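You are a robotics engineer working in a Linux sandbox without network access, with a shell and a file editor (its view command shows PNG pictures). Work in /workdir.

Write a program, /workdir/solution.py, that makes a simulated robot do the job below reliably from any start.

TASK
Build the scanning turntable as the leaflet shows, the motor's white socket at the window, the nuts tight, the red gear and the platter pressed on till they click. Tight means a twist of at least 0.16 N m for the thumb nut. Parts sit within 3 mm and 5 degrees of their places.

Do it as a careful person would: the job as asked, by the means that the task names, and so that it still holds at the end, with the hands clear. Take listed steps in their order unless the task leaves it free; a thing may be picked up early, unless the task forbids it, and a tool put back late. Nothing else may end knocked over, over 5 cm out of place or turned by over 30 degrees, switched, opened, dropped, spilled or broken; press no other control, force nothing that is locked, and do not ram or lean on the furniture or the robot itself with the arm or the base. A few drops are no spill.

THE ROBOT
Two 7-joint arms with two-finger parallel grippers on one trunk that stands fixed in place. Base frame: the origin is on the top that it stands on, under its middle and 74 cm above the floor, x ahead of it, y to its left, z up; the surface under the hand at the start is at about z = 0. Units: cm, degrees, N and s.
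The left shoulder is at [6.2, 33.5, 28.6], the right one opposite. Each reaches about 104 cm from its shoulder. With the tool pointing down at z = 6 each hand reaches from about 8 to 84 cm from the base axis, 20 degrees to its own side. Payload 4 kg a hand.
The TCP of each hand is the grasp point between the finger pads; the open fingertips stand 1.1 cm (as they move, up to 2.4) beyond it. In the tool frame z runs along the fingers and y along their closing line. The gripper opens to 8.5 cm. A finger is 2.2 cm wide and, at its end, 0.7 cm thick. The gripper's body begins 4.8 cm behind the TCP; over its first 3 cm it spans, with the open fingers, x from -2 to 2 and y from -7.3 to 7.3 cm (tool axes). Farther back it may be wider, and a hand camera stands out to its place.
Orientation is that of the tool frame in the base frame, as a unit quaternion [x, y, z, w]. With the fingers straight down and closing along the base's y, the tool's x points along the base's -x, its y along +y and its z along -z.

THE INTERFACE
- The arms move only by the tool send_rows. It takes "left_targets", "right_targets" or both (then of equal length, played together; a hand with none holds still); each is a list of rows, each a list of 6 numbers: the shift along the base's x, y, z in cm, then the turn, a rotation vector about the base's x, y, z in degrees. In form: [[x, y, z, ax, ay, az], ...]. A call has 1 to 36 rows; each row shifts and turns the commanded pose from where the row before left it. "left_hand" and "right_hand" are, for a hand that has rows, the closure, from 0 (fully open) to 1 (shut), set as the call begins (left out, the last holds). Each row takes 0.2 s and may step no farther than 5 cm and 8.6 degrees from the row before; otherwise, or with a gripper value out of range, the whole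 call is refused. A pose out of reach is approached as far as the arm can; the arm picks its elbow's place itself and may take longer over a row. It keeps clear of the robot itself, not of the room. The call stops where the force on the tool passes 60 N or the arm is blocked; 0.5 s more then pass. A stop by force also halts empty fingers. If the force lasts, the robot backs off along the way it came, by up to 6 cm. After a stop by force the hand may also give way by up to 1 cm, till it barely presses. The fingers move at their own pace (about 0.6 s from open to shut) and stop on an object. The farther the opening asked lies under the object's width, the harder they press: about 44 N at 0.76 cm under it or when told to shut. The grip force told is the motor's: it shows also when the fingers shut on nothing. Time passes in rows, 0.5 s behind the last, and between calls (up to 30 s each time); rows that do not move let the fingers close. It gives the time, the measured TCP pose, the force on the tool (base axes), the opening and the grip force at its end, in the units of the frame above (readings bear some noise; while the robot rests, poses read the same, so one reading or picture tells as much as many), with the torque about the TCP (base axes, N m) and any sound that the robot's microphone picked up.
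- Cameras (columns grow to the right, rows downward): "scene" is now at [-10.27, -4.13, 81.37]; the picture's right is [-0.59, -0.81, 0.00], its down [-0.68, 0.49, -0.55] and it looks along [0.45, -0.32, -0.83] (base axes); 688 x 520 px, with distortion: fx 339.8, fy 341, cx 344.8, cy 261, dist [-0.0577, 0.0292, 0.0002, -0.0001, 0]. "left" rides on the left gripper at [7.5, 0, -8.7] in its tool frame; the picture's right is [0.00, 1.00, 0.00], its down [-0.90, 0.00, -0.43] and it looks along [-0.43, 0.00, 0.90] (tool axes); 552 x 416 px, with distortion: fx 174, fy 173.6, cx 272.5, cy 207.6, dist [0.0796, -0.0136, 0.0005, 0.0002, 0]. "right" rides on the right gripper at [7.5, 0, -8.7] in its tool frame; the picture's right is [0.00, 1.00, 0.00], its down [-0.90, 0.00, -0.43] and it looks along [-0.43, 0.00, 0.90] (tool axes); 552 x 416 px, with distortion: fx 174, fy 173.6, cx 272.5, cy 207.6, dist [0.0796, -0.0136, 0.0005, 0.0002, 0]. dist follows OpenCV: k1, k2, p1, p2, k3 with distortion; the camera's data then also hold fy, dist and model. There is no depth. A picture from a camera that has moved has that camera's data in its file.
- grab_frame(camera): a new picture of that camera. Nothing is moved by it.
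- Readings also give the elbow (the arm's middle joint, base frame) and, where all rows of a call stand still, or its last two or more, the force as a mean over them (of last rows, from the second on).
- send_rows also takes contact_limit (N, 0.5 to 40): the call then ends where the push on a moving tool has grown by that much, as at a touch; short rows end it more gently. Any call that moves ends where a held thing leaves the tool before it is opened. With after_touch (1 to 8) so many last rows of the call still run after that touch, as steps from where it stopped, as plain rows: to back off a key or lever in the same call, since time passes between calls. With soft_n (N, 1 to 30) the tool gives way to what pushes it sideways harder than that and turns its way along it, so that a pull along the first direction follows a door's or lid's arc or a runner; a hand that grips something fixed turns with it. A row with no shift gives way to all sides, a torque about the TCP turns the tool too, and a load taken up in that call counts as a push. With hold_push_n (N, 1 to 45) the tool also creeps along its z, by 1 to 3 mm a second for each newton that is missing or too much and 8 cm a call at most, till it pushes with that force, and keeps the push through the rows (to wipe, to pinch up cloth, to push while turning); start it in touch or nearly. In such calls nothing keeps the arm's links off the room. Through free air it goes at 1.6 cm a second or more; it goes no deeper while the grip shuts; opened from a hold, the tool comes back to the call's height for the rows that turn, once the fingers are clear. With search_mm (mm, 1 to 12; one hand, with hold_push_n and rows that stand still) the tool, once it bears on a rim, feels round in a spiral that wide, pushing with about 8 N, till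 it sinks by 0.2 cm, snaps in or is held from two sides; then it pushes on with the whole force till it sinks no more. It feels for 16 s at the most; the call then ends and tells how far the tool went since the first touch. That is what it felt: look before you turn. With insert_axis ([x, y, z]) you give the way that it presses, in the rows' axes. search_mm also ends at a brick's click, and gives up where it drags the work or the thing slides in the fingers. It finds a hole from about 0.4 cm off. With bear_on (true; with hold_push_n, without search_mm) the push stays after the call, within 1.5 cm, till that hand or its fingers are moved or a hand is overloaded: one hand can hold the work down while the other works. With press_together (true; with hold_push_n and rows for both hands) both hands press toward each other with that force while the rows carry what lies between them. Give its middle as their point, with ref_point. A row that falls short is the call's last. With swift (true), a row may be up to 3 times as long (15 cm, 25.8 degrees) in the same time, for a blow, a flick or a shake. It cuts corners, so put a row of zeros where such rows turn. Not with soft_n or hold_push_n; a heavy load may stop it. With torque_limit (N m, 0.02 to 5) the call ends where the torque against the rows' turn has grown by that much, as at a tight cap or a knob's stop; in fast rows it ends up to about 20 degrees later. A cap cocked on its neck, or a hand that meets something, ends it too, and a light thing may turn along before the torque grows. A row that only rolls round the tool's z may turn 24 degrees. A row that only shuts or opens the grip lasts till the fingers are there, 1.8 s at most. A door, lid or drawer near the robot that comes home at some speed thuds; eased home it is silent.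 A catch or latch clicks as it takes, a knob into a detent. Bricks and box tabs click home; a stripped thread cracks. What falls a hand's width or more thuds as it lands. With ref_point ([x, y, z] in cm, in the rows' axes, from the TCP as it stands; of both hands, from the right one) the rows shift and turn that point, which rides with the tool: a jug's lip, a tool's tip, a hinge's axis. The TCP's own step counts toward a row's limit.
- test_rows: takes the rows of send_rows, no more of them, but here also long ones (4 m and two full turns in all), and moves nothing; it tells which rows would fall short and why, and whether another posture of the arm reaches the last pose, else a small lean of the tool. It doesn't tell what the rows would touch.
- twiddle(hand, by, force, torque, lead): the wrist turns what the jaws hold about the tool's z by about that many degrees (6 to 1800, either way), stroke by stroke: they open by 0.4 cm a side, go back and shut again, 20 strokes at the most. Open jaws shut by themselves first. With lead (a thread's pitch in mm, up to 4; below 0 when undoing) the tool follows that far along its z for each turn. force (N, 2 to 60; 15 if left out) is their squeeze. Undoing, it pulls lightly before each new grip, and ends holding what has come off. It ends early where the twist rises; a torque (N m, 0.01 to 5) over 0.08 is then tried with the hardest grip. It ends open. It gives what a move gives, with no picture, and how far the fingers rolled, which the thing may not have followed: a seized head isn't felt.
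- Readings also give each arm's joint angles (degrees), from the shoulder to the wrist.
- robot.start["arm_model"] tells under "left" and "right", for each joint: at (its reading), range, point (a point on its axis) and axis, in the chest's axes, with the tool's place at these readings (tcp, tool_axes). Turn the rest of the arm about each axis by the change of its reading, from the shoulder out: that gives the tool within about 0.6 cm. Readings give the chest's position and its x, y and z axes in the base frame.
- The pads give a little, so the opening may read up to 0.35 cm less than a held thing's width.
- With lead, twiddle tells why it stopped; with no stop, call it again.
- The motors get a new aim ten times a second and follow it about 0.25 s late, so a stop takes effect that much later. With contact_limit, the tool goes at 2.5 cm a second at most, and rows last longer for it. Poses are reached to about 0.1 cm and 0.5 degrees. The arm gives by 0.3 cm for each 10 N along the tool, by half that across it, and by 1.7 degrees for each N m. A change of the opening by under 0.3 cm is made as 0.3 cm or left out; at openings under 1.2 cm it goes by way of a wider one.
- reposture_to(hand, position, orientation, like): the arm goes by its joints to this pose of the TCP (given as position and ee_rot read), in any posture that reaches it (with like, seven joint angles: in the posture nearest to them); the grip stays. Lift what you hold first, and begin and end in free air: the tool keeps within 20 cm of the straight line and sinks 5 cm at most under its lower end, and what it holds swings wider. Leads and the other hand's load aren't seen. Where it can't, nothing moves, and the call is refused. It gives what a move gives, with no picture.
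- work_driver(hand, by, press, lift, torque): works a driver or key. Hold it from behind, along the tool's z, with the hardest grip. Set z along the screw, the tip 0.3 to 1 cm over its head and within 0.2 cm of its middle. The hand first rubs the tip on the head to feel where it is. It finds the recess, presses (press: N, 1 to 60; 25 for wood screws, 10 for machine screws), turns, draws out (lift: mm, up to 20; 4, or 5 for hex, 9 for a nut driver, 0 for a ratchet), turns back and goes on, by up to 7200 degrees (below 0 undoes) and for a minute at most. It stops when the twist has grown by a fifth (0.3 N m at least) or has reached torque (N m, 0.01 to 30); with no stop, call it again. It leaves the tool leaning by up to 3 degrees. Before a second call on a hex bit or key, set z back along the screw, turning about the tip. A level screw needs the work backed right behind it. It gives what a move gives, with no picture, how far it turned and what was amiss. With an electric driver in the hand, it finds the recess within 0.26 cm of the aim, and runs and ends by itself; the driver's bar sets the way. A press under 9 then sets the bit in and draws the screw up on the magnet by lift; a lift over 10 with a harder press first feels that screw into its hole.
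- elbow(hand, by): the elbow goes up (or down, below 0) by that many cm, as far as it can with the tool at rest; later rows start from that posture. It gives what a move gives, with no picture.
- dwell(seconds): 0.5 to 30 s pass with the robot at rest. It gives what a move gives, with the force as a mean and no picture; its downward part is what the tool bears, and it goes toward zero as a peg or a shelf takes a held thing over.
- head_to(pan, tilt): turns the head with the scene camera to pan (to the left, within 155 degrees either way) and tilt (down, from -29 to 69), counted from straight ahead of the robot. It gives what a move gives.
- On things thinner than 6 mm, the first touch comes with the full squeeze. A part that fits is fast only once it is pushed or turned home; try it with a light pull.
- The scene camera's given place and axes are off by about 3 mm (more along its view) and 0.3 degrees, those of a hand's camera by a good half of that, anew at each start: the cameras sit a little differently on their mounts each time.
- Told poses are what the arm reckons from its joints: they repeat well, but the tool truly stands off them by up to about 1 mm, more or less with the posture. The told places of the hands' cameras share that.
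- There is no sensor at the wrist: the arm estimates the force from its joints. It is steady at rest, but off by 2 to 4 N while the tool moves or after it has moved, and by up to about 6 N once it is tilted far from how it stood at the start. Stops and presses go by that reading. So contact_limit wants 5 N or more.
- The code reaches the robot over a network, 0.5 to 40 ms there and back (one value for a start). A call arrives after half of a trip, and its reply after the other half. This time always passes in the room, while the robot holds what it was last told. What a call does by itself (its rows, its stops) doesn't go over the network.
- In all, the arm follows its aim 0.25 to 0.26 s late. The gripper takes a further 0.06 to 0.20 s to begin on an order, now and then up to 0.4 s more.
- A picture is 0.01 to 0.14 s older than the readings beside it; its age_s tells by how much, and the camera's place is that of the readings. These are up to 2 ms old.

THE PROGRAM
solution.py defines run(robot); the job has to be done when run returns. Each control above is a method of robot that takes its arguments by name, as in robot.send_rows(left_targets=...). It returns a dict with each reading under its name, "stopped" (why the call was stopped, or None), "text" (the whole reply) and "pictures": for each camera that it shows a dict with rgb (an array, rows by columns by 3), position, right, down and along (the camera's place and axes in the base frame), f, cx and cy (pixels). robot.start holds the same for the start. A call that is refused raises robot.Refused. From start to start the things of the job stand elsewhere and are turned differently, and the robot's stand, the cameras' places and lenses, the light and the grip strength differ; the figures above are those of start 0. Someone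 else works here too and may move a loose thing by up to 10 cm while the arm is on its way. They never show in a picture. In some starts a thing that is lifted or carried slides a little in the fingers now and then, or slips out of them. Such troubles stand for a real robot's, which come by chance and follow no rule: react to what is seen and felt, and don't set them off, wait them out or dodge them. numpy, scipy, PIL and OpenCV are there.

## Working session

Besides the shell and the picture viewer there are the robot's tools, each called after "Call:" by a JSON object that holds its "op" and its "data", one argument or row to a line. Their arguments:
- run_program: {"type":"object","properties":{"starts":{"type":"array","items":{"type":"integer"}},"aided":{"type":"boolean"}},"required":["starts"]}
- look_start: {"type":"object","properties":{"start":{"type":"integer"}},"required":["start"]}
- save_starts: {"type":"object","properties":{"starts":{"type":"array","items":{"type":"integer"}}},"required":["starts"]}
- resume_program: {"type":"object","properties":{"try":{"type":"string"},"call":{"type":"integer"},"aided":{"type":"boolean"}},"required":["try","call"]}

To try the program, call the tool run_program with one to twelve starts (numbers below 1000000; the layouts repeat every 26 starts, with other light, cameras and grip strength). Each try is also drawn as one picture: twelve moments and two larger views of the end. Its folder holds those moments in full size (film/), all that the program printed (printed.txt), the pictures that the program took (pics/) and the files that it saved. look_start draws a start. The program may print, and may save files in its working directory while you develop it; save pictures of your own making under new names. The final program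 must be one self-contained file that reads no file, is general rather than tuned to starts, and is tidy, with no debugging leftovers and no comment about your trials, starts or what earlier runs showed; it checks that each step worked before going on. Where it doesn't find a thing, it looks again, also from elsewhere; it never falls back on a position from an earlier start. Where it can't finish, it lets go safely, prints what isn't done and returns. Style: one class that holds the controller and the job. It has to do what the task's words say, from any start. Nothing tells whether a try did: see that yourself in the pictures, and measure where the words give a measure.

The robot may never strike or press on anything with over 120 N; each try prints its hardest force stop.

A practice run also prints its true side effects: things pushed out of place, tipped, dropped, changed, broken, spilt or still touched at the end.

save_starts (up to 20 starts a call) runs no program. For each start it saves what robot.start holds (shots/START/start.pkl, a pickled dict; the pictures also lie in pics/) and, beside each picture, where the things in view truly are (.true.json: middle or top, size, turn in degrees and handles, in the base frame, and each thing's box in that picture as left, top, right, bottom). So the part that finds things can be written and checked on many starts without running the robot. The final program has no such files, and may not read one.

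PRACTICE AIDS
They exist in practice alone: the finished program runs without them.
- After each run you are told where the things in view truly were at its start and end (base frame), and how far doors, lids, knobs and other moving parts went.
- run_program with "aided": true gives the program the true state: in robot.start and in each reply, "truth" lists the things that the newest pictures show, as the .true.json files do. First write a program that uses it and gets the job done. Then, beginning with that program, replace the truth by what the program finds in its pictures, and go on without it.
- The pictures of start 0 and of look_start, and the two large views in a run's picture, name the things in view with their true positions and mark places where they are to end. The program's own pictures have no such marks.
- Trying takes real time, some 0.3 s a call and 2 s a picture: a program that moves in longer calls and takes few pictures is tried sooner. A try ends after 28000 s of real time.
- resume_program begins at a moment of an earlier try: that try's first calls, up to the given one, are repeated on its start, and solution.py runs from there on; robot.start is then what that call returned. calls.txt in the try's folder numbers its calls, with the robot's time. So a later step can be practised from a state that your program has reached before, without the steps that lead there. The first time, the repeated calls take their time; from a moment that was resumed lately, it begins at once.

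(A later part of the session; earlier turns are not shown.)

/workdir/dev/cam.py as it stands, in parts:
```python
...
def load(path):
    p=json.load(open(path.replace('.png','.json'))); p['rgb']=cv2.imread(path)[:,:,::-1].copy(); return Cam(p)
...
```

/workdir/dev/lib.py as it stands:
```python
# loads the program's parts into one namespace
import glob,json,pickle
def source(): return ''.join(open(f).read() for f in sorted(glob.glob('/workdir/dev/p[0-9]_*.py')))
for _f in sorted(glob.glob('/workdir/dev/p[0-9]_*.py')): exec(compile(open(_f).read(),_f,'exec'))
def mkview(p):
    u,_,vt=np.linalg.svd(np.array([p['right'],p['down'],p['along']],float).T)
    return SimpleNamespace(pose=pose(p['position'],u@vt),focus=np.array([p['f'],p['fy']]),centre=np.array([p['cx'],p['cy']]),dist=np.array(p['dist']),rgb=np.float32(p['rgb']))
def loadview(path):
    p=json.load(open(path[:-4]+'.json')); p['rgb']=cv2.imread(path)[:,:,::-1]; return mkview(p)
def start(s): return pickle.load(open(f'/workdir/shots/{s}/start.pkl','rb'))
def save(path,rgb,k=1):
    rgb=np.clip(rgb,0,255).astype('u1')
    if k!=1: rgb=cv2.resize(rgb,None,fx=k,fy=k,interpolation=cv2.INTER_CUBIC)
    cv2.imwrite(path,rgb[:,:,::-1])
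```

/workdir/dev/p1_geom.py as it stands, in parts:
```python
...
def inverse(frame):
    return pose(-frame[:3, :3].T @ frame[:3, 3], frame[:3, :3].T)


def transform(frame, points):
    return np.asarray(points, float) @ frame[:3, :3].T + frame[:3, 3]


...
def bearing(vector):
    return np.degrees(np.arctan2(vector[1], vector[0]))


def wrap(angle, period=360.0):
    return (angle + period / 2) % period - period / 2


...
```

Call:
{"op": "run_program", "data": {
  "starts": [29,34,47,32,38,44,46,45],
  "aided": true
}}

```text
start 29: the program ran to its end; ended at 78 s after 66 calls; force stops 0; side effects: none; picture: runs/015_start29/film.png
truly, at the start (base frame, cm): turntable base middle [45.3, -17.7, 5.6], turned -2.0 degrees; turntable motor middle [32.8, -29.3, 4.3], turned 88.0 degrees; nylon spacer middle [57.5, -30.0, 2.1], turned -2.0 degrees; planet bearing middle [62.8, -30.1, 2.4], turned -2.0 degrees; planet gear middle [79.0, -27.3, 1.5], turned -69.0 degrees; nylon spacer middle [57.6, -25.2, 2.1], turned -2.0 degrees; planet bearing middle [62.9, -25.3, 2.4], turned -2.0 degrees; planet gear middle [69.6, -24.5, 1.8], turned 159.0 degrees; nylon spacer middle [57.7, -20.4, 2.1], turned -2.0 degrees; planet bearing middle [63.0, -20.5, 2.4], turned -2.0 degrees; planet gear middle [77.7, -9.8, 1.8], turned -99.0 degrees; ring gear middle [21.0, -27.9, 2.3], turned 4.0 degrees; gear bridge middle [60.5, -11.9, 1.9], turned -2.0 degrees; sun gear middle [33.4, -22.8, 2.6], turned -2.0 degrees; thumb nut middle [39.0, -30.5, 1.9], turned -2.0 degrees; thumb nut middle [45.0, -34.9, 1.2], turned -2.0 degrees
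truly, at the end (base frame, cm): turntable base middle [45.3, -17.7, 5.6], turned -2.0 degrees; turntable motor middle [32.8, -29.3, 4.3], turned 88.0 degrees; nylon spacer middle [57.5, -30.0, 2.1], turned -2.0 degrees; planet bearing middle [62.8, -30.1, 2.4], turned -2.0 degrees; planet gear middle [79.0, -27.3, 1.5], turned -69.0 degrees; nylon spacer middle [57.6, -25.2, 2.1], turned -2.0 degrees; planet bearing middle [62.9, -25.3, 2.4], turned -2.0 degrees; planet gear middle [69.6, -24.5, 1.8], turned 159.0 degrees; nylon spacer middle [57.7, -20.4, 2.1], turned -2.0 degrees; planet bearing middle [63.0, -20.5, 2.4], turned -2.0 degrees; planet gear middle [77.7, -9.8, 1.8], turned -99.0 degrees; ring gear middle [21.0, -27.9, 2.3], turned 4.0 degrees; gear bridge middle [60.5, -11.9, 1.9], turned -2.0 degrees; sun gear middle [33.4, -22.8, 2.6], turned -2.0 degrees; thumb nut middle [39.0, -30.5, 1.9], turned -2.0 degrees; thumb nut middle [45.0, -34.9, 1.2], turned -2.0 degrees
left -25 12.4 [42.31, 16.09, 41.01] [26.0, 11.9, 1.7, 74.1, -0.4, 94.1, 0.5] [13.99, 29.71, 69.81] None
right -0.9065079995143854 20.4 [44.0, -33.59, 37.97] [-4.5, 9.1, -4.3, 83.1, 0.8, 87.8, -0.6] [12.5, -34.09, 70.09] None

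start 34: the program ran to its end; ended at 75 s after 66 calls; force stops 0; side effects: none; picture: runs/015_start34/film.png
truly, at the start (base frame, cm): turntable base middle [44.9, -11.6, 5.6], turned -175.0 degrees; turntable motor middle [30.6, -31.7, 4.3], turned -11.0 degrees; nylon spacer middle [57.5, -29.1, 2.1], turned 0.0 degrees; planet bearing middle [62.8, -29.1, 2.4], turned 0.0 degrees; planet gear middle [73.7, -30.2, 1.8], turned 85.0 degrees; nylon spacer middle [57.5, -24.3, 2.1], turned 0.0 degrees; planet bearing middle [62.8, -24.3, 2.4], turned 0.0 degrees; planet gear middle [70.0, -20.9, 1.8], turned 0.0 degrees; nylon spacer middle [57.5, -19.5, 2.1], turned 0.0 degrees; planet bearing middle [62.8, -19.5, 2.4], turned 0.0 degrees; planet gear middle [78.9, -12.6, 1.5], turned -85.0 degrees; ring gear middle [19.3, -25.9, 2.3], turned 0.0 degrees; gear bridge middle [60.0, -11.0, 1.9], turned 0.0 degrees; sun gear middle [33.2, -22.6, 2.6], turned 0.0 degrees; thumb nut middle [36.2, -28.6, 1.9], turned -126.0 degrees; thumb nut middle [41.8, -34.5, 1.2], turned 0.0 degrees
truly, at the end (base frame, cm): turntable base middle [44.9, -11.6, 5.6], turned -175.0 degrees; turntable motor middle [30.6, -31.7, 4.3], turned -11.0 degrees; nylon spacer middle [57.5, -29.1, 2.1], turned 0.0 degrees; planet bearing middle [62.8, -29.1, 2.4], turned 0.0 degrees; planet gear middle [73.7, -30.2, 1.8], turned 85.0 degrees; nylon spacer middle [57.5, -24.3, 2.1], turned 0.0 degrees; planet bearing middle [62.8, -24.3, 2.4], turned 0.0 degrees; planet gear middle [70.0, -20.9, 1.8], turned 0.0 degrees; nylon spacer middle [57.5, -19.5, 2.1], turned 0.0 degrees; planet bearing middle [62.8, -19.5, 2.4], turned 0.0 degrees; planet gear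 middle [78.9, -12.6, 1.5], turned -85.0 degrees; ring gear middle [19.3, -25.9, 2.3], turned 0.0 degrees; gear bridge middle [60.0, -11.0, 1.9], turned 0.0 degrees; sun gear middle [33.2, -22.6, 2.6], turned 0.0 degrees; thumb nut middle [36.2, -28.6, 1.9], turned -126.0 degrees; thumb nut middle [41.8, -34.5, 1.2], turned 0.0 degrees
left -25 12.4 [42.25, 16.1, 41.03] [26.9, 11.9, 2.7, 74.0, -0.5, 94.2, 0.7] [14.01, 29.5, 69.8] None
right -0.25316339457387826 20.8 [44.04, -33.15, 38.0] [-1.7, 9.1, -1.8, 83.0, 0.5, 87.8, -0.5] [12.58, -33.69, 70.09] None

start 47: the program ran to its end; ended at 76 s after 66 calls; force stops 0; side effects: none; picture: runs/015_start47/film.png
truly, at the start (base frame, cm): turntable base middle [45.0, -17.1, 5.6], turned 0.0 degrees; turntable motor middle [32.8, -29.1, 4.3], turned 90.0 degrees; nylon spacer middle [57.5, -29.1, 2.1], turned 0.0 degrees; planet bearing middle [62.8, -29.1, 2.4], turned 0.0 degrees; planet gear middle [75.4, -31.3, 1.8], turned -74.0 degrees; nylon spacer middle [57.5, -24.3, 2.1], turned 0.0 degrees; planet bearing middle [62.8, -24.3, 2.4], turned 0.0 degrees; planet gear middle [75.6, -20.3, 1.8], turned 65.0 degrees; nylon spacer middle [57.5, -19.5, 2.1], turned 0.0 degrees; planet bearing middle [62.8, -19.5, 2.4], turned 0.0 degrees; planet gear middle [71.7, -10.0, 1.8], turned 126.0 degrees; ring gear middle [19.3, -25.9, 2.3], turned 0.0 degrees; gear bridge middle [60.0, -11.0, 1.9], turned 0.0 degrees; sun gear middle [33.2, -22.6, 2.6], turned 0.0 degrees; thumb nut middle [35.1, -35.2, 0.7], turned -36.0 degrees; thumb nut middle [40.0, -36.1, 0.7], turned 146.0 degrees
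truly, at the end (base frame, cm): turntable base middle [45.0, -17.1, 5.6], turned 0.0 degrees; turntable motor middle [32.8, -29.1, 4.3], turned 90.0 degrees; nylon spacer middle [57.5, -29.1, 2.1], turned 0.0 degrees; planet bearing middle [62.8, -29.1, 2.4], turned 0.0 degrees; planet gear middle [75.4, -31.3, 1.8], turned -74.0 degrees; nylon spacer middle [57.5, -24.3, 2.1], turned 0.0 degrees; planet bearing middle [62.8, -24.3, 2.4], turned 0.0 degrees; planet gear middle [75.6, -20.3, 1.8], turned 65.0 degrees; nylon spacer middle [57.5, -19.5, 2.1], turned 0.0 degrees; planet bearing middle [62.8, -19.5, 2.4], turned 0.0 degrees; planet gear middle [71.7, -10.0, 1.8], turned 126.0 degrees; ring gear middle [19.3, -25.9, 2.3], turned 0.0 degrees; gear bridge middle [60.0, -11.0, 1.9], turned 0.0 degrees; sun gear middle [33.2, -22.6, 2.6], turned 0.0 degrees; thumb nut middle [35.1, -35.2, 0.7], turned -36.0 degrees; thumb nut middle [40.0, -36.1, 0.7], turned 146.0 degrees
left -25 12.8 [42.26, 16.12, 41.01] [26.5, 11.7, 2.5, 74.4, -0.7, 93.8, 1.1] [13.9, 29.7, 69.77] None
right -0.25316339457387826 20.9 [43.98, -33.18, 37.99] [-0.9, 8.9, -0.4, 83.3, 0.0, 87.7, 0.4] [12.51, -33.6, 70.21] None

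start 32: the program ran to its end; ended at 73 s after 66 calls; force stops 0; side effects: none; picture: runs/015_start32/film.png
truly, at the start (base frame, cm): turntable base middle [45.0, -17.1, 5.6], turned 0.0 degrees; turntable motor middle [34.5, -29.2, 4.3], turned -8.0 degrees; nylon spacer middle [57.5, -29.1, 2.1], turned 0.0 degrees; planet bearing middle [62.8, -29.1, 2.4], turned 0.0 degrees; planet gear middle [78.5, -32.8, 1.4], turned 82.0 degrees; nylon spacer middle [57.5, -24.3, 2.1], turned 0.0 degrees; planet bearing middle [62.8, -24.3, 2.4], turned 0.0 degrees; planet gear middle [70.0, -20.9, 1.8], turned 0.0 degrees; nylon spacer middle [57.5, -19.5, 2.1], turned 0.0 degrees; planet bearing middle [62.8, -19.5, 2.4], turned 0.0 degrees; planet gear middle [69.8, -9.2, 1.8], turned 21.0 degrees; ring gear middle [19.3, -25.9, 2.3], turned 0.0 degrees; gear bridge middle [60.0, -11.0, 1.9], turned 0.0 degrees; sun gear middle [33.2, -22.6, 2.6], turned 0.0 degrees; thumb nut middle [36.5, -36.2, 0.7], turned -156.0 degrees; thumb nut middle [42.8, -34.1, 1.0], turned -153.0 degrees
truly, at the end (base frame, cm): turntable base middle [45.0, -17.1, 5.6], turned 0.0 degrees; turntable motor middle [34.5, -29.2, 4.3], turned -8.0 degrees; nylon spacer middle [57.5, -29.1, 2.1], turned 0.0 degrees; planet bearing middle [62.8, -29.1, 2.4], turned 0.0 degrees; planet gear middle [78.5, -32.8, 1.4], turned 82.0 degrees; nylon spacer middle [57.5, -24.3, 2.1], turned 0.0 degrees; planet bearing middle [62.8, -24.3, 2.4], turned 0.0 degrees; planet gear middle [70.0, -20.9, 1.8], turned 0.0 degrees; nylon spacer middle [57.5, -19.5, 2.1], turned 0.0 degrees; planet bearing middle [62.8, -19.5, 2.4], turned 0.0 degrees; planet gear middle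 [69.8, -9.2, 1.8], turned 21.0 degrees; ring gear middle [19.3, -25.9, 2.3], turned 0.0 degrees; gear bridge middle [60.0, -11.0, 1.9], turned 0.0 degrees; sun gear middle [33.2, -22.6, 2.6], turned 0.0 degrees; thumb nut middle [36.5, -36.2, 0.7], turned -156.0 degrees; thumb nut middle [42.8, -34.1, 1.0], turned -153.0 degrees
left -25 12.8 [42.23, 16.07, 41.01] [24.2, 11.9, -0.7, 74.0, 0.0, 94.1, 0.3] [14.11, 29.89, 69.78] None
right -0.01689347810001962 20.8 [44.06, -33.03, 38.01] [0.4, 8.9, 0.7, 83.2, -0.1, 87.7, 0.2] [12.49, -33.51, 70.1] None

start 38: the program ran to its end; ended at 66 s after 66 calls; force stops 0; side effects: none; picture: runs/015_start38/film.png
truly, at the start (base frame, cm): turntable base middle [36.9, -6.5, 5.6], turned 137.0 degrees; turntable motor middle [54.0, -6.1, 4.3], turned -133.0 degrees; nylon spacer middle [36.0, 10.8, 2.1], turned 137.0 degrees; planet bearing middle [32.2, 14.5, 2.4], turned 137.0 degrees; planet gear middle [23.4, 25.9, 1.8], turned 124.0 degrees; nylon spacer middle [32.7, 7.3, 2.1], turned 137.0 degrees; planet bearing middle [28.9, 11.0, 2.4], turned 137.0 degrees; planet gear middle [19.6, 16.9, 1.8], turned -138.0 degrees; nylon spacer middle [29.4, 3.8, 2.1], turned 137.0 degrees; planet bearing middle [25.6, 7.5, 2.4], turned 137.0 degrees; planet gear middle [15.7, 7.5, 1.8], turned 137.0 degrees; ring gear middle [61.7, -17.7, 2.3], turned 137.0 degrees; gear bridge middle [21.2, -2.2, 1.9], turned -140.0 degrees; sun gear middle [49.3, -10.5, 2.6], turned 137.0 degrees; thumb nut middle [53.8, 1.8, 0.7], turned -90.0 degrees; thumb nut middle [47.1, 7.3, 1.0], turned 0.0 degrees
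truly, at the end (base frame, cm): turntable base middle [36.9, -6.5, 5.6], turned 137.0 degrees; turntable motor middle [54.0, -6.1, 4.3], turned -133.0 degrees; nylon spacer middle [36.0, 10.8, 2.1], turned 137.0 degrees; planet bearing middle [32.2, 14.5, 2.4], turned 137.0 degrees; planet gear middle [23.4, 25.9, 1.8], turned 124.0 degrees; nylon spacer middle [32.7, 7.3, 2.1], turned 137.0 degrees; planet bearing middle [28.9, 11.0, 2.4], turned 137.0 degrees; planet gear middle [19.6, 16.9, 1.8], turned -138.0 degrees; nylon spacer middle [29.4, 3.8, 2.1], turned 137.0 degrees; planet bearing middle [25.6, 7.5, 2.4], turned 137.0 degrees; planet gear middle [15.7, 7.5, 1.8], turned 137.0 degrees; ring gear middle [61.7, -17.7, 2.3], turned 137.0 degrees; gear bridge middle [21.2, -2.2, 1.9], turned -140.0 degrees; sun gear middle [49.3, -10.5, 2.6], turned 137.0 degrees; thumb nut middle [53.8, 1.8, 0.7], turned -90.0 degrees; thumb nut middle [47.1, 7.3, 1.0], turned 0.0 degrees
left 35 12.2 [38.75, 55.92, 40.93] [-36.0, 12.0, -1.1, 74.1, 0.3, 94.1, -0.1] [12.79, 38.61, 69.69] None
right 21.248270929474025 20.2 [41.42, -19.24, 38.02] [2.4, 10.4, -22.9, 82.4, 3.8, 88.1, -3.7] [13.29, -33.29, 69.99] None

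start 44: the program ran to its end; ended at 71 s after 66 calls; force stops 0; side effects: none; picture: runs/015_start44/film.png
truly, at the start (base frame, cm): turntable base middle [42.1, 0.0, 5.6], turned 90.0 degrees; turntable motor middle [61.8, -7.9, 3.1], turned 130.0 degrees; nylon spacer middle [54.1, 12.5, 2.1], turned 90.0 degrees; planet bearing middle [54.1, 17.8, 2.4], turned 90.0 degrees; planet gear middle [57.4, 31.9, 1.8], turned 78.0 degrees; nylon spacer middle [49.3, 12.5, 2.1], turned 90.0 degrees; planet bearing middle [49.3, 17.8, 2.4], turned 90.0 degrees; planet gear middle [41.4, 31.4, 1.8], turned -3.0 degrees; nylon spacer middle [44.5, 12.5, 2.1], turned 90.0 degrees; planet bearing middle [44.5, 17.8, 2.4], turned 90.0 degrees; planet gear middle [34.1, 33.4, 1.7], turned -1.0 degrees; ring gear middle [50.9, -25.7, 2.3], turned 90.0 degrees; gear bridge middle [34.0, 15.1, 1.9], turned -93.0 degrees; sun gear middle [47.6, -11.8, 2.6], turned 90.0 degrees; thumb nut middle [55.1, -6.0, 1.9], turned 90.0 degrees; thumb nut middle [57.0, -0.5, 1.9], turned 27.0 degrees
truly, at the end (base frame, cm): turntable base middle [42.1, 0.0, 5.6], turned 90.0 degrees; turntable motor middle [61.8, -7.9, 3.1], turned 130.0 degrees; nylon spacer middle [54.1, 12.5, 2.1], turned 90.0 degrees; planet bearing middle [54.1, 17.8, 2.4], turned 90.0 degrees; planet gear middle [57.4, 31.9, 1.8], turned 78.0 degrees; nylon spacer middle [49.3, 12.5, 2.1], turned 90.0 degrees; planet bearing middle [49.3, 17.8, 2.4], turned 90.0 degrees; planet gear middle [41.4, 31.4, 1.8], turned -3.0 degrees; nylon spacer middle [44.5, 12.5, 2.1], turned 90.0 degrees; planet bearing middle [44.5, 17.8, 2.4], turned 90.0 degrees; planet gear middle [34.1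, 33.4, 1.7], turned -1.0 degrees; ring gear middle [50.9, -25.7, 2.3], turned 90.0 degrees; gear bridge middle [34.0, 15.1, 1.9], turned -93.0 degrees; sun gear middle [47.6, -11.8, 2.6], turned 90.0 degrees; thumb nut middle [55.1, -6.0, 1.9], turned 90.0 degrees; thumb nut middle [57.0, -0.5, 1.9], turned 27.0 degrees
left 35 13.8 [38.79, 55.97, 40.99] [-34.6, 12.0, 0.9, 74.0, -0.3, 94.2, 0.8] [12.9, 38.42, 69.71] None
right 21.398721882776556 21.5 [41.43, -19.21, 38.03] [1.3, 10.4, -24.4, 82.5, 4.1, 87.9, -4.1] [13.3, -33.39, 69.99] None

start 46: the program ran to its end; ended at 63 s after 66 calls; force stops 0; side effects: none; picture: runs/015_start46/film.png
truly, at the start (base frame, cm): turntable base middle [36.8, -5.6, 5.6], turned 135.0 degrees; turntable motor middle [56.2, 1.7, 3.1], turned 30.0 degrees; nylon spacer middle [36.5, 11.7, 2.1], turned 135.0 degrees; planet bearing middle [32.7, 15.5, 2.4], turned 135.0 degrees; planet gear middle [28.2, 23.4, 1.8], turned -158.0 degrees; nylon spacer middle [33.1, 8.3, 2.1], turned 135.0 degrees; planet bearing middle [29.3, 12.1, 2.4], turned 135.0 degrees; planet gear middle [20.5, 13.2, 1.8], turned -39.0 degrees; nylon spacer middle [29.7, 4.9, 2.1], turned 135.0 degrees; planet bearing middle [26.0, 8.7, 2.4], turned 135.0 degrees; planet gear middle [12.4, 17.6, 1.5], turned -136.0 degrees; ring gear middle [61.2, -17.5, 2.3], turned 135.0 degrees; gear bridge middle [21.9, 0.7, 1.9], turned 135.0 degrees; sun gear middle [53.8, -9.1, 2.6], turned -73.0 degrees; thumb nut middle [50.3, -0.6, 1.9], turned 135.0 degrees; thumb nut middle [43.1, 8.7, 1.9], turned -165.0 degrees
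truly, at the end (base frame, cm): turntable base middle [36.8, -5.6, 5.6], turned 135.0 degrees; turntable motor middle [56.2, 1.7, 3.1], turned 30.0 degrees; nylon spacer middle [36.5, 11.7, 2.1], turned 135.0 degrees; planet bearing middle [32.7, 15.5, 2.4], turned 135.0 degrees; planet gear middle [28.2, 23.4, 1.8], turned -158.0 degrees; nylon spacer middle [33.1, 8.3, 2.1], turned 135.0 degrees; planet bearing middle [29.3, 12.1, 2.4], turned 135.0 degrees; planet gear middle [20.5, 13.2, 1.8], turned -39.0 degrees; nylon spacer middle [29.7, 4.9, 2.1], turned 135.0 degrees; planet bearing middle [26.0, 8.7, 2.4], turned 135.0 degrees; planet gear middle [12.4, 17.6, 1.5], turned -136.0 degrees; ring gear middle [61.2, -17.5, 2.3], turned 135.0 degrees; gear bridge middle [21.9, 0.7, 1.9], turned 135.0 degrees; sun gear middle [53.8, -9.1, 2.6], turned -73.0 degrees; thumb nut middle [50.3, -0.6, 1.9], turned 135.0 degrees; thumb nut middle [43.1, 8.7, 1.9], turned -165.0 degrees
left 35 12.7 [38.77, 56.0, 40.96] [-32.7, 11.8, 3.2, 74.3, -0.5, 93.9, 0.6] [13.01, 38.11, 69.79] None
right 22.18444331578877 20.6 [41.22, -18.63, 38.03] [4.1, 10.3, -22.0, 82.5, 3.6, 88.0, -3.8] [13.3, -33.09, 69.98] None

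start 45: the program ran to its end; ended at 77 s after 66 calls; force stops 0; side effects: none; picture: runs/015_start45/film.png
truly, at the start (base frame, cm): turntable base middle [45.4, -12.7, 5.6], turned -91.0 degrees; turntable motor middle [32.8, -29.1, 4.3], turned 90.0 degrees; nylon spacer middle [57.5, -29.1, 2.1], turned 0.0 degrees; planet bearing middle [62.8, -29.1, 2.4], turned 0.0 degrees; planet gear middle [69.4, -26.7, 1.8], turned -125.0 degrees; nylon spacer middle [57.5, -24.3, 2.1], turned 0.0 degrees; planet bearing middle [62.8, -24.3, 2.4], turned 0.0 degrees; planet gear middle [78.6, -22.5, 1.6], turned -29.0 degrees; nylon spacer middle [57.5, -19.5, 2.1], turned 0.0 degrees; planet bearing middle [62.8, -19.5, 2.4], turned 0.0 degrees; planet gear middle [70.0, -12.7, 1.8], turned 0.0 degrees; ring gear middle [19.3, -25.9, 2.3], turned 0.0 degrees; gear bridge middle [60.0, -11.0, 1.9], turned 0.0 degrees; sun gear middle [33.2, -22.6, 2.6], turned 0.0 degrees; thumb nut middle [37.6, -34.3, 1.0], turned -71.0 degrees; thumb nut middle [45.8, -34.1, 1.0], turned -120.0 degrees
truly, at the end (base frame, cm): turntable base middle [45.4, -12.7, 5.6], turned -91.0 degrees; turntable motor middle [32.8, -29.1, 4.3], turned 90.0 degrees; nylon spacer middle [57.5, -29.1, 2.1], turned 0.0 degrees; planet bearing middle [62.8, -29.1, 2.4], turned 0.0 degrees; planet gear middle [69.4, -26.7, 1.8], turned -125.0 degrees; nylon spacer middle [57.5, -24.3, 2.1], turned 0.0 degrees; planet bearing middle [62.8, -24.3, 2.4], turned 0.0 degrees; planet gear middle [78.6, -22.5, 1.6], turned -29.0 degrees; nylon spacer middle [57.5, -19.5, 2.1], turned 0.0 degrees; planet bearing middle [62.8, -19.5, 2.4], turned 0.0 degrees; planet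 gear middle [70.0, -12.7, 1.8], turned 0.0 degrees; ring gear middle [19.3, -25.9, 2.3], turned 0.0 degrees; gear bridge middle [60.0, -11.0, 1.9], turned 0.0 degrees; sun gear middle [33.2, -22.6, 2.6], turned 0.0 degrees; thumb nut middle [37.6, -34.3, 1.0], turned -71.0 degrees; thumb nut middle [45.8, -34.1, 1.0], turned -120.0 degrees
left -25 13.0 [42.23, 16.08, 40.99] [25.6, 11.7, 1.1, 74.3, -0.3, 93.9, 0.5] [13.89, 29.78, 69.8] None
right -0.4841269904173018 20.8 [43.94, -33.34, 37.98] [-4.7, 9.2, -5.0, 83.0, 0.9, 88.0, -0.8] [12.6, -34.1, 70.1] None
```

```bash
cd /workdir; tail -n 20 runs/015*/printed.txt | cut -c1-260
```

```text
==> runs/015_start29/printed.txt <==
left -25 12.4 [42.31, 16.09, 41.01] [26.0, 11.9, 1.7, 74.1, -0.4, 94.1, 0.5] [13.99, 29.71, 69.81] None
right -0.9065079995143854 20.4 [44.0, -33.59, 37.97] [-4.5, 9.1, -4.3, 83.1, 0.8, 87.8, -0.6] [12.5, -34.09, 70.09] None

==> runs/015_start32/printed.txt <==
left -25 12.8 [42.23, 16.07, 41.01] [24.2, 11.9, -0.7, 74.0, 0.0, 94.1, 0.3] [14.11, 29.89, 69.78] None
right -0.01689347810001962 20.8 [44.06, -33.03, 38.01] [0.4, 8.9, 0.7, 83.2, -0.1, 87.7, 0.2] [12.49, -33.51, 70.1] None

==> runs/015_start34/printed.txt <==
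left -25 12.4 [42.25, 16.1, 41.03] [26.9, 11.9, 2.7, 74.0, -0.5, 94.2, 0.7] [14.01, 29.5, 69.8] None
right -0.25316339457387826 20.8 [44.04, -33.15, 38.0] [-1.7, 9.1, -1.8, 83.0, 0.5, 87.8, -0.5] [12.58, -33.69, 70.09] None

==> runs/015_start38/printed.txt <==
left 35 12.2 [38.75, 55.92, 40.93] [-36.0, 12.0, -1.1, 74.1, 0.3, 94.1, -0.1] [12.79, 38.61, 69.69] None
right 21.248270929474025 20.2 [41.42, -19.24, 38.02] [2.4, 10.4, -22.9, 82.4, 3.8, 88.1, -3.7] [13.29, -33.29, 69.99] None

==> runs/015_start44/printed.txt <==
left 35 13.8 [38.79, 55.97, 40.99] [-34.6, 12.0, 0.9, 74.0, -0.3, 94.2, 0.8] [12.9, 38.42, 69.71] None
right 21.398721882776556 21.5 [41.43, -19.21, 38.03] [1.3, 10.4, -24.4, 82.5, 4.1, 87.9, -4.1] [13.3, -33.39, 69.99] None

==> runs/015_start45/printed.txt <==
left -25 13.0 [42.23, 16.08, 40.99] [25.6, 11.7, 1.1, 74.3, -0.3, 93.9, 0.5] [13.89, 29.78, 69.8] None
right -0.4841269904173018 20.8 [43.94, -33.34, 37.98] [-4.7, 9.2, -5.0, 83.0, 0.9, 88.0, -0.8] [12.6, -34.1, 70.1] None

==> runs/015_start46/printed.txt <==
left 35 12.7 [38.77, 56.0, 40.96] [-32.7, 11.8, 3.2, 74.3, -0.5, 93.9, 0.6] [13.01, 38.11, 69.79] None
right 22.18444331578877 20.6 [41.22, -18.63, 38.03] [4.1, 10.3, -22.0, 82.5, 3.6, 88.0, -3.8] [13.3, -33.09, 69.98] None

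==> runs/015_start47/printed.txt <==
left -25 12.8 [42.26, 16.12, 41.01] [26.5, 11.7, 2.5, 74.4, -0.7, 93.8, 1.1] [13.9, 29.7, 69.77] None
right -0.25316339457387826 20.9 [43.98, -33.18, 37.99] [-0.9, 8.9, -0.4, 83.3, 0.0, 87.7, 0.4] [12.51, -33.6, 70.21] None
```

```bash
cd /workdir
cat > dev/data.py <<'E'
from lib import *
STARTS=[29,34,47,32,38,44,46,45]
def data(s,run='015'):
    d=pickle.load(open(f'/workdir/runs/{run}_start{s}/log.pkl','rb'))
    files=[f for f in sorted(glob.glob(f'/workdir/runs/{run}_start{s}/pics/*_right.png')) if '/000_' not in f]
    assert len(files)==len(d['log'])
    for f,e in zip(files,d['log']): e['file']=f
    return d
E
cat > /tmp/t.py <<'E'
import sys; sys.path.insert(0,'/workdir/dev')
from data import *
for s in STARTS:
    d=data(s); inv=inverse(d['board'])
    al={}
    for e in d['log']:
        for x in e['truth']: al[x['name']]=x
    print(s,[(n[-7:],transform(inv,x['centre']).round(1).tolist(),x['size'],round(wrap(x['yaw']-bearing(d['board'][:3,0])))) for n,x in al.items() if n in('leaflet','turntable kit board')], [n for n in al if not any(k in n for k in('gear','nut','turntable','spacer','bearing','leaflet'))])
    print('   ',[(e['part']['name'][-6:],e['part']['tilt'],e['part']['foot_top_z']) for e in d['log'][9::2] if e['part']['tilt']>1])
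print({n:x['size'] for n,x in al.items()})
ims=[cv2.imread(data(s)['log'][i]['file']) for s,i in ((29,0),(29,2),(29,4),(46,0),(46,2),(46,4),(34,5),(34,6),(34,8))]
cv2.imwrite('v/a.png',np.vstack([np.hstack(ims[i:i+3]) for i in (0,3,6)]))
E
python3 /tmp/t.py
```

```text
29 [] []
    [('mb nut', 90, [-0.5, 2.9]), ('t gear', 22, [-0.3, 3.2])]
34 [] []
    [('mb nut', 90, [-0.5, 2.9]), ('t gear', 22, [-0.1, 3.1])]
47 [] []
    [('mb nut', 180, [0.0, 1.4])]
32 [] []
    [('mb nut', 28, [-0.4, 2.4]), ('t gear', 21, [-0.3, 3.1])]
38 [] []
    [('mb nut', 28, [-0.4, 2.4])]
44 [] []
    [('t gear', 27, [0.0, 3.3])]
46 [] []
    [('t gear', 24, [0.0, 3.1])]
45 [] []
    [('mb nut', 27, [-0.3, 2.3]), ('mb nut', 28, [-0.4, 2.4]), ('t gear', 25, [-0.4, 3.5])]
{'turntable base': [15.0, 15.0, 8.8], 'turntable motor': [4.2, 4.8, 6.2], 'nylon spacer': [1.4, 1.4, 1.0], 'planet bearing': [2.2, 2.2, 0.7], 'planet gear': [5.0, 4.9, 1.2], 'ring gear': [14.2, 14.2, 2.1], 'gear bridge': [8.5, 7.6, 1.3], 'sun gear': [3.5, 3.5, 2.7], 'thumb nut': [2.4, 2.4, 1.4]}
```

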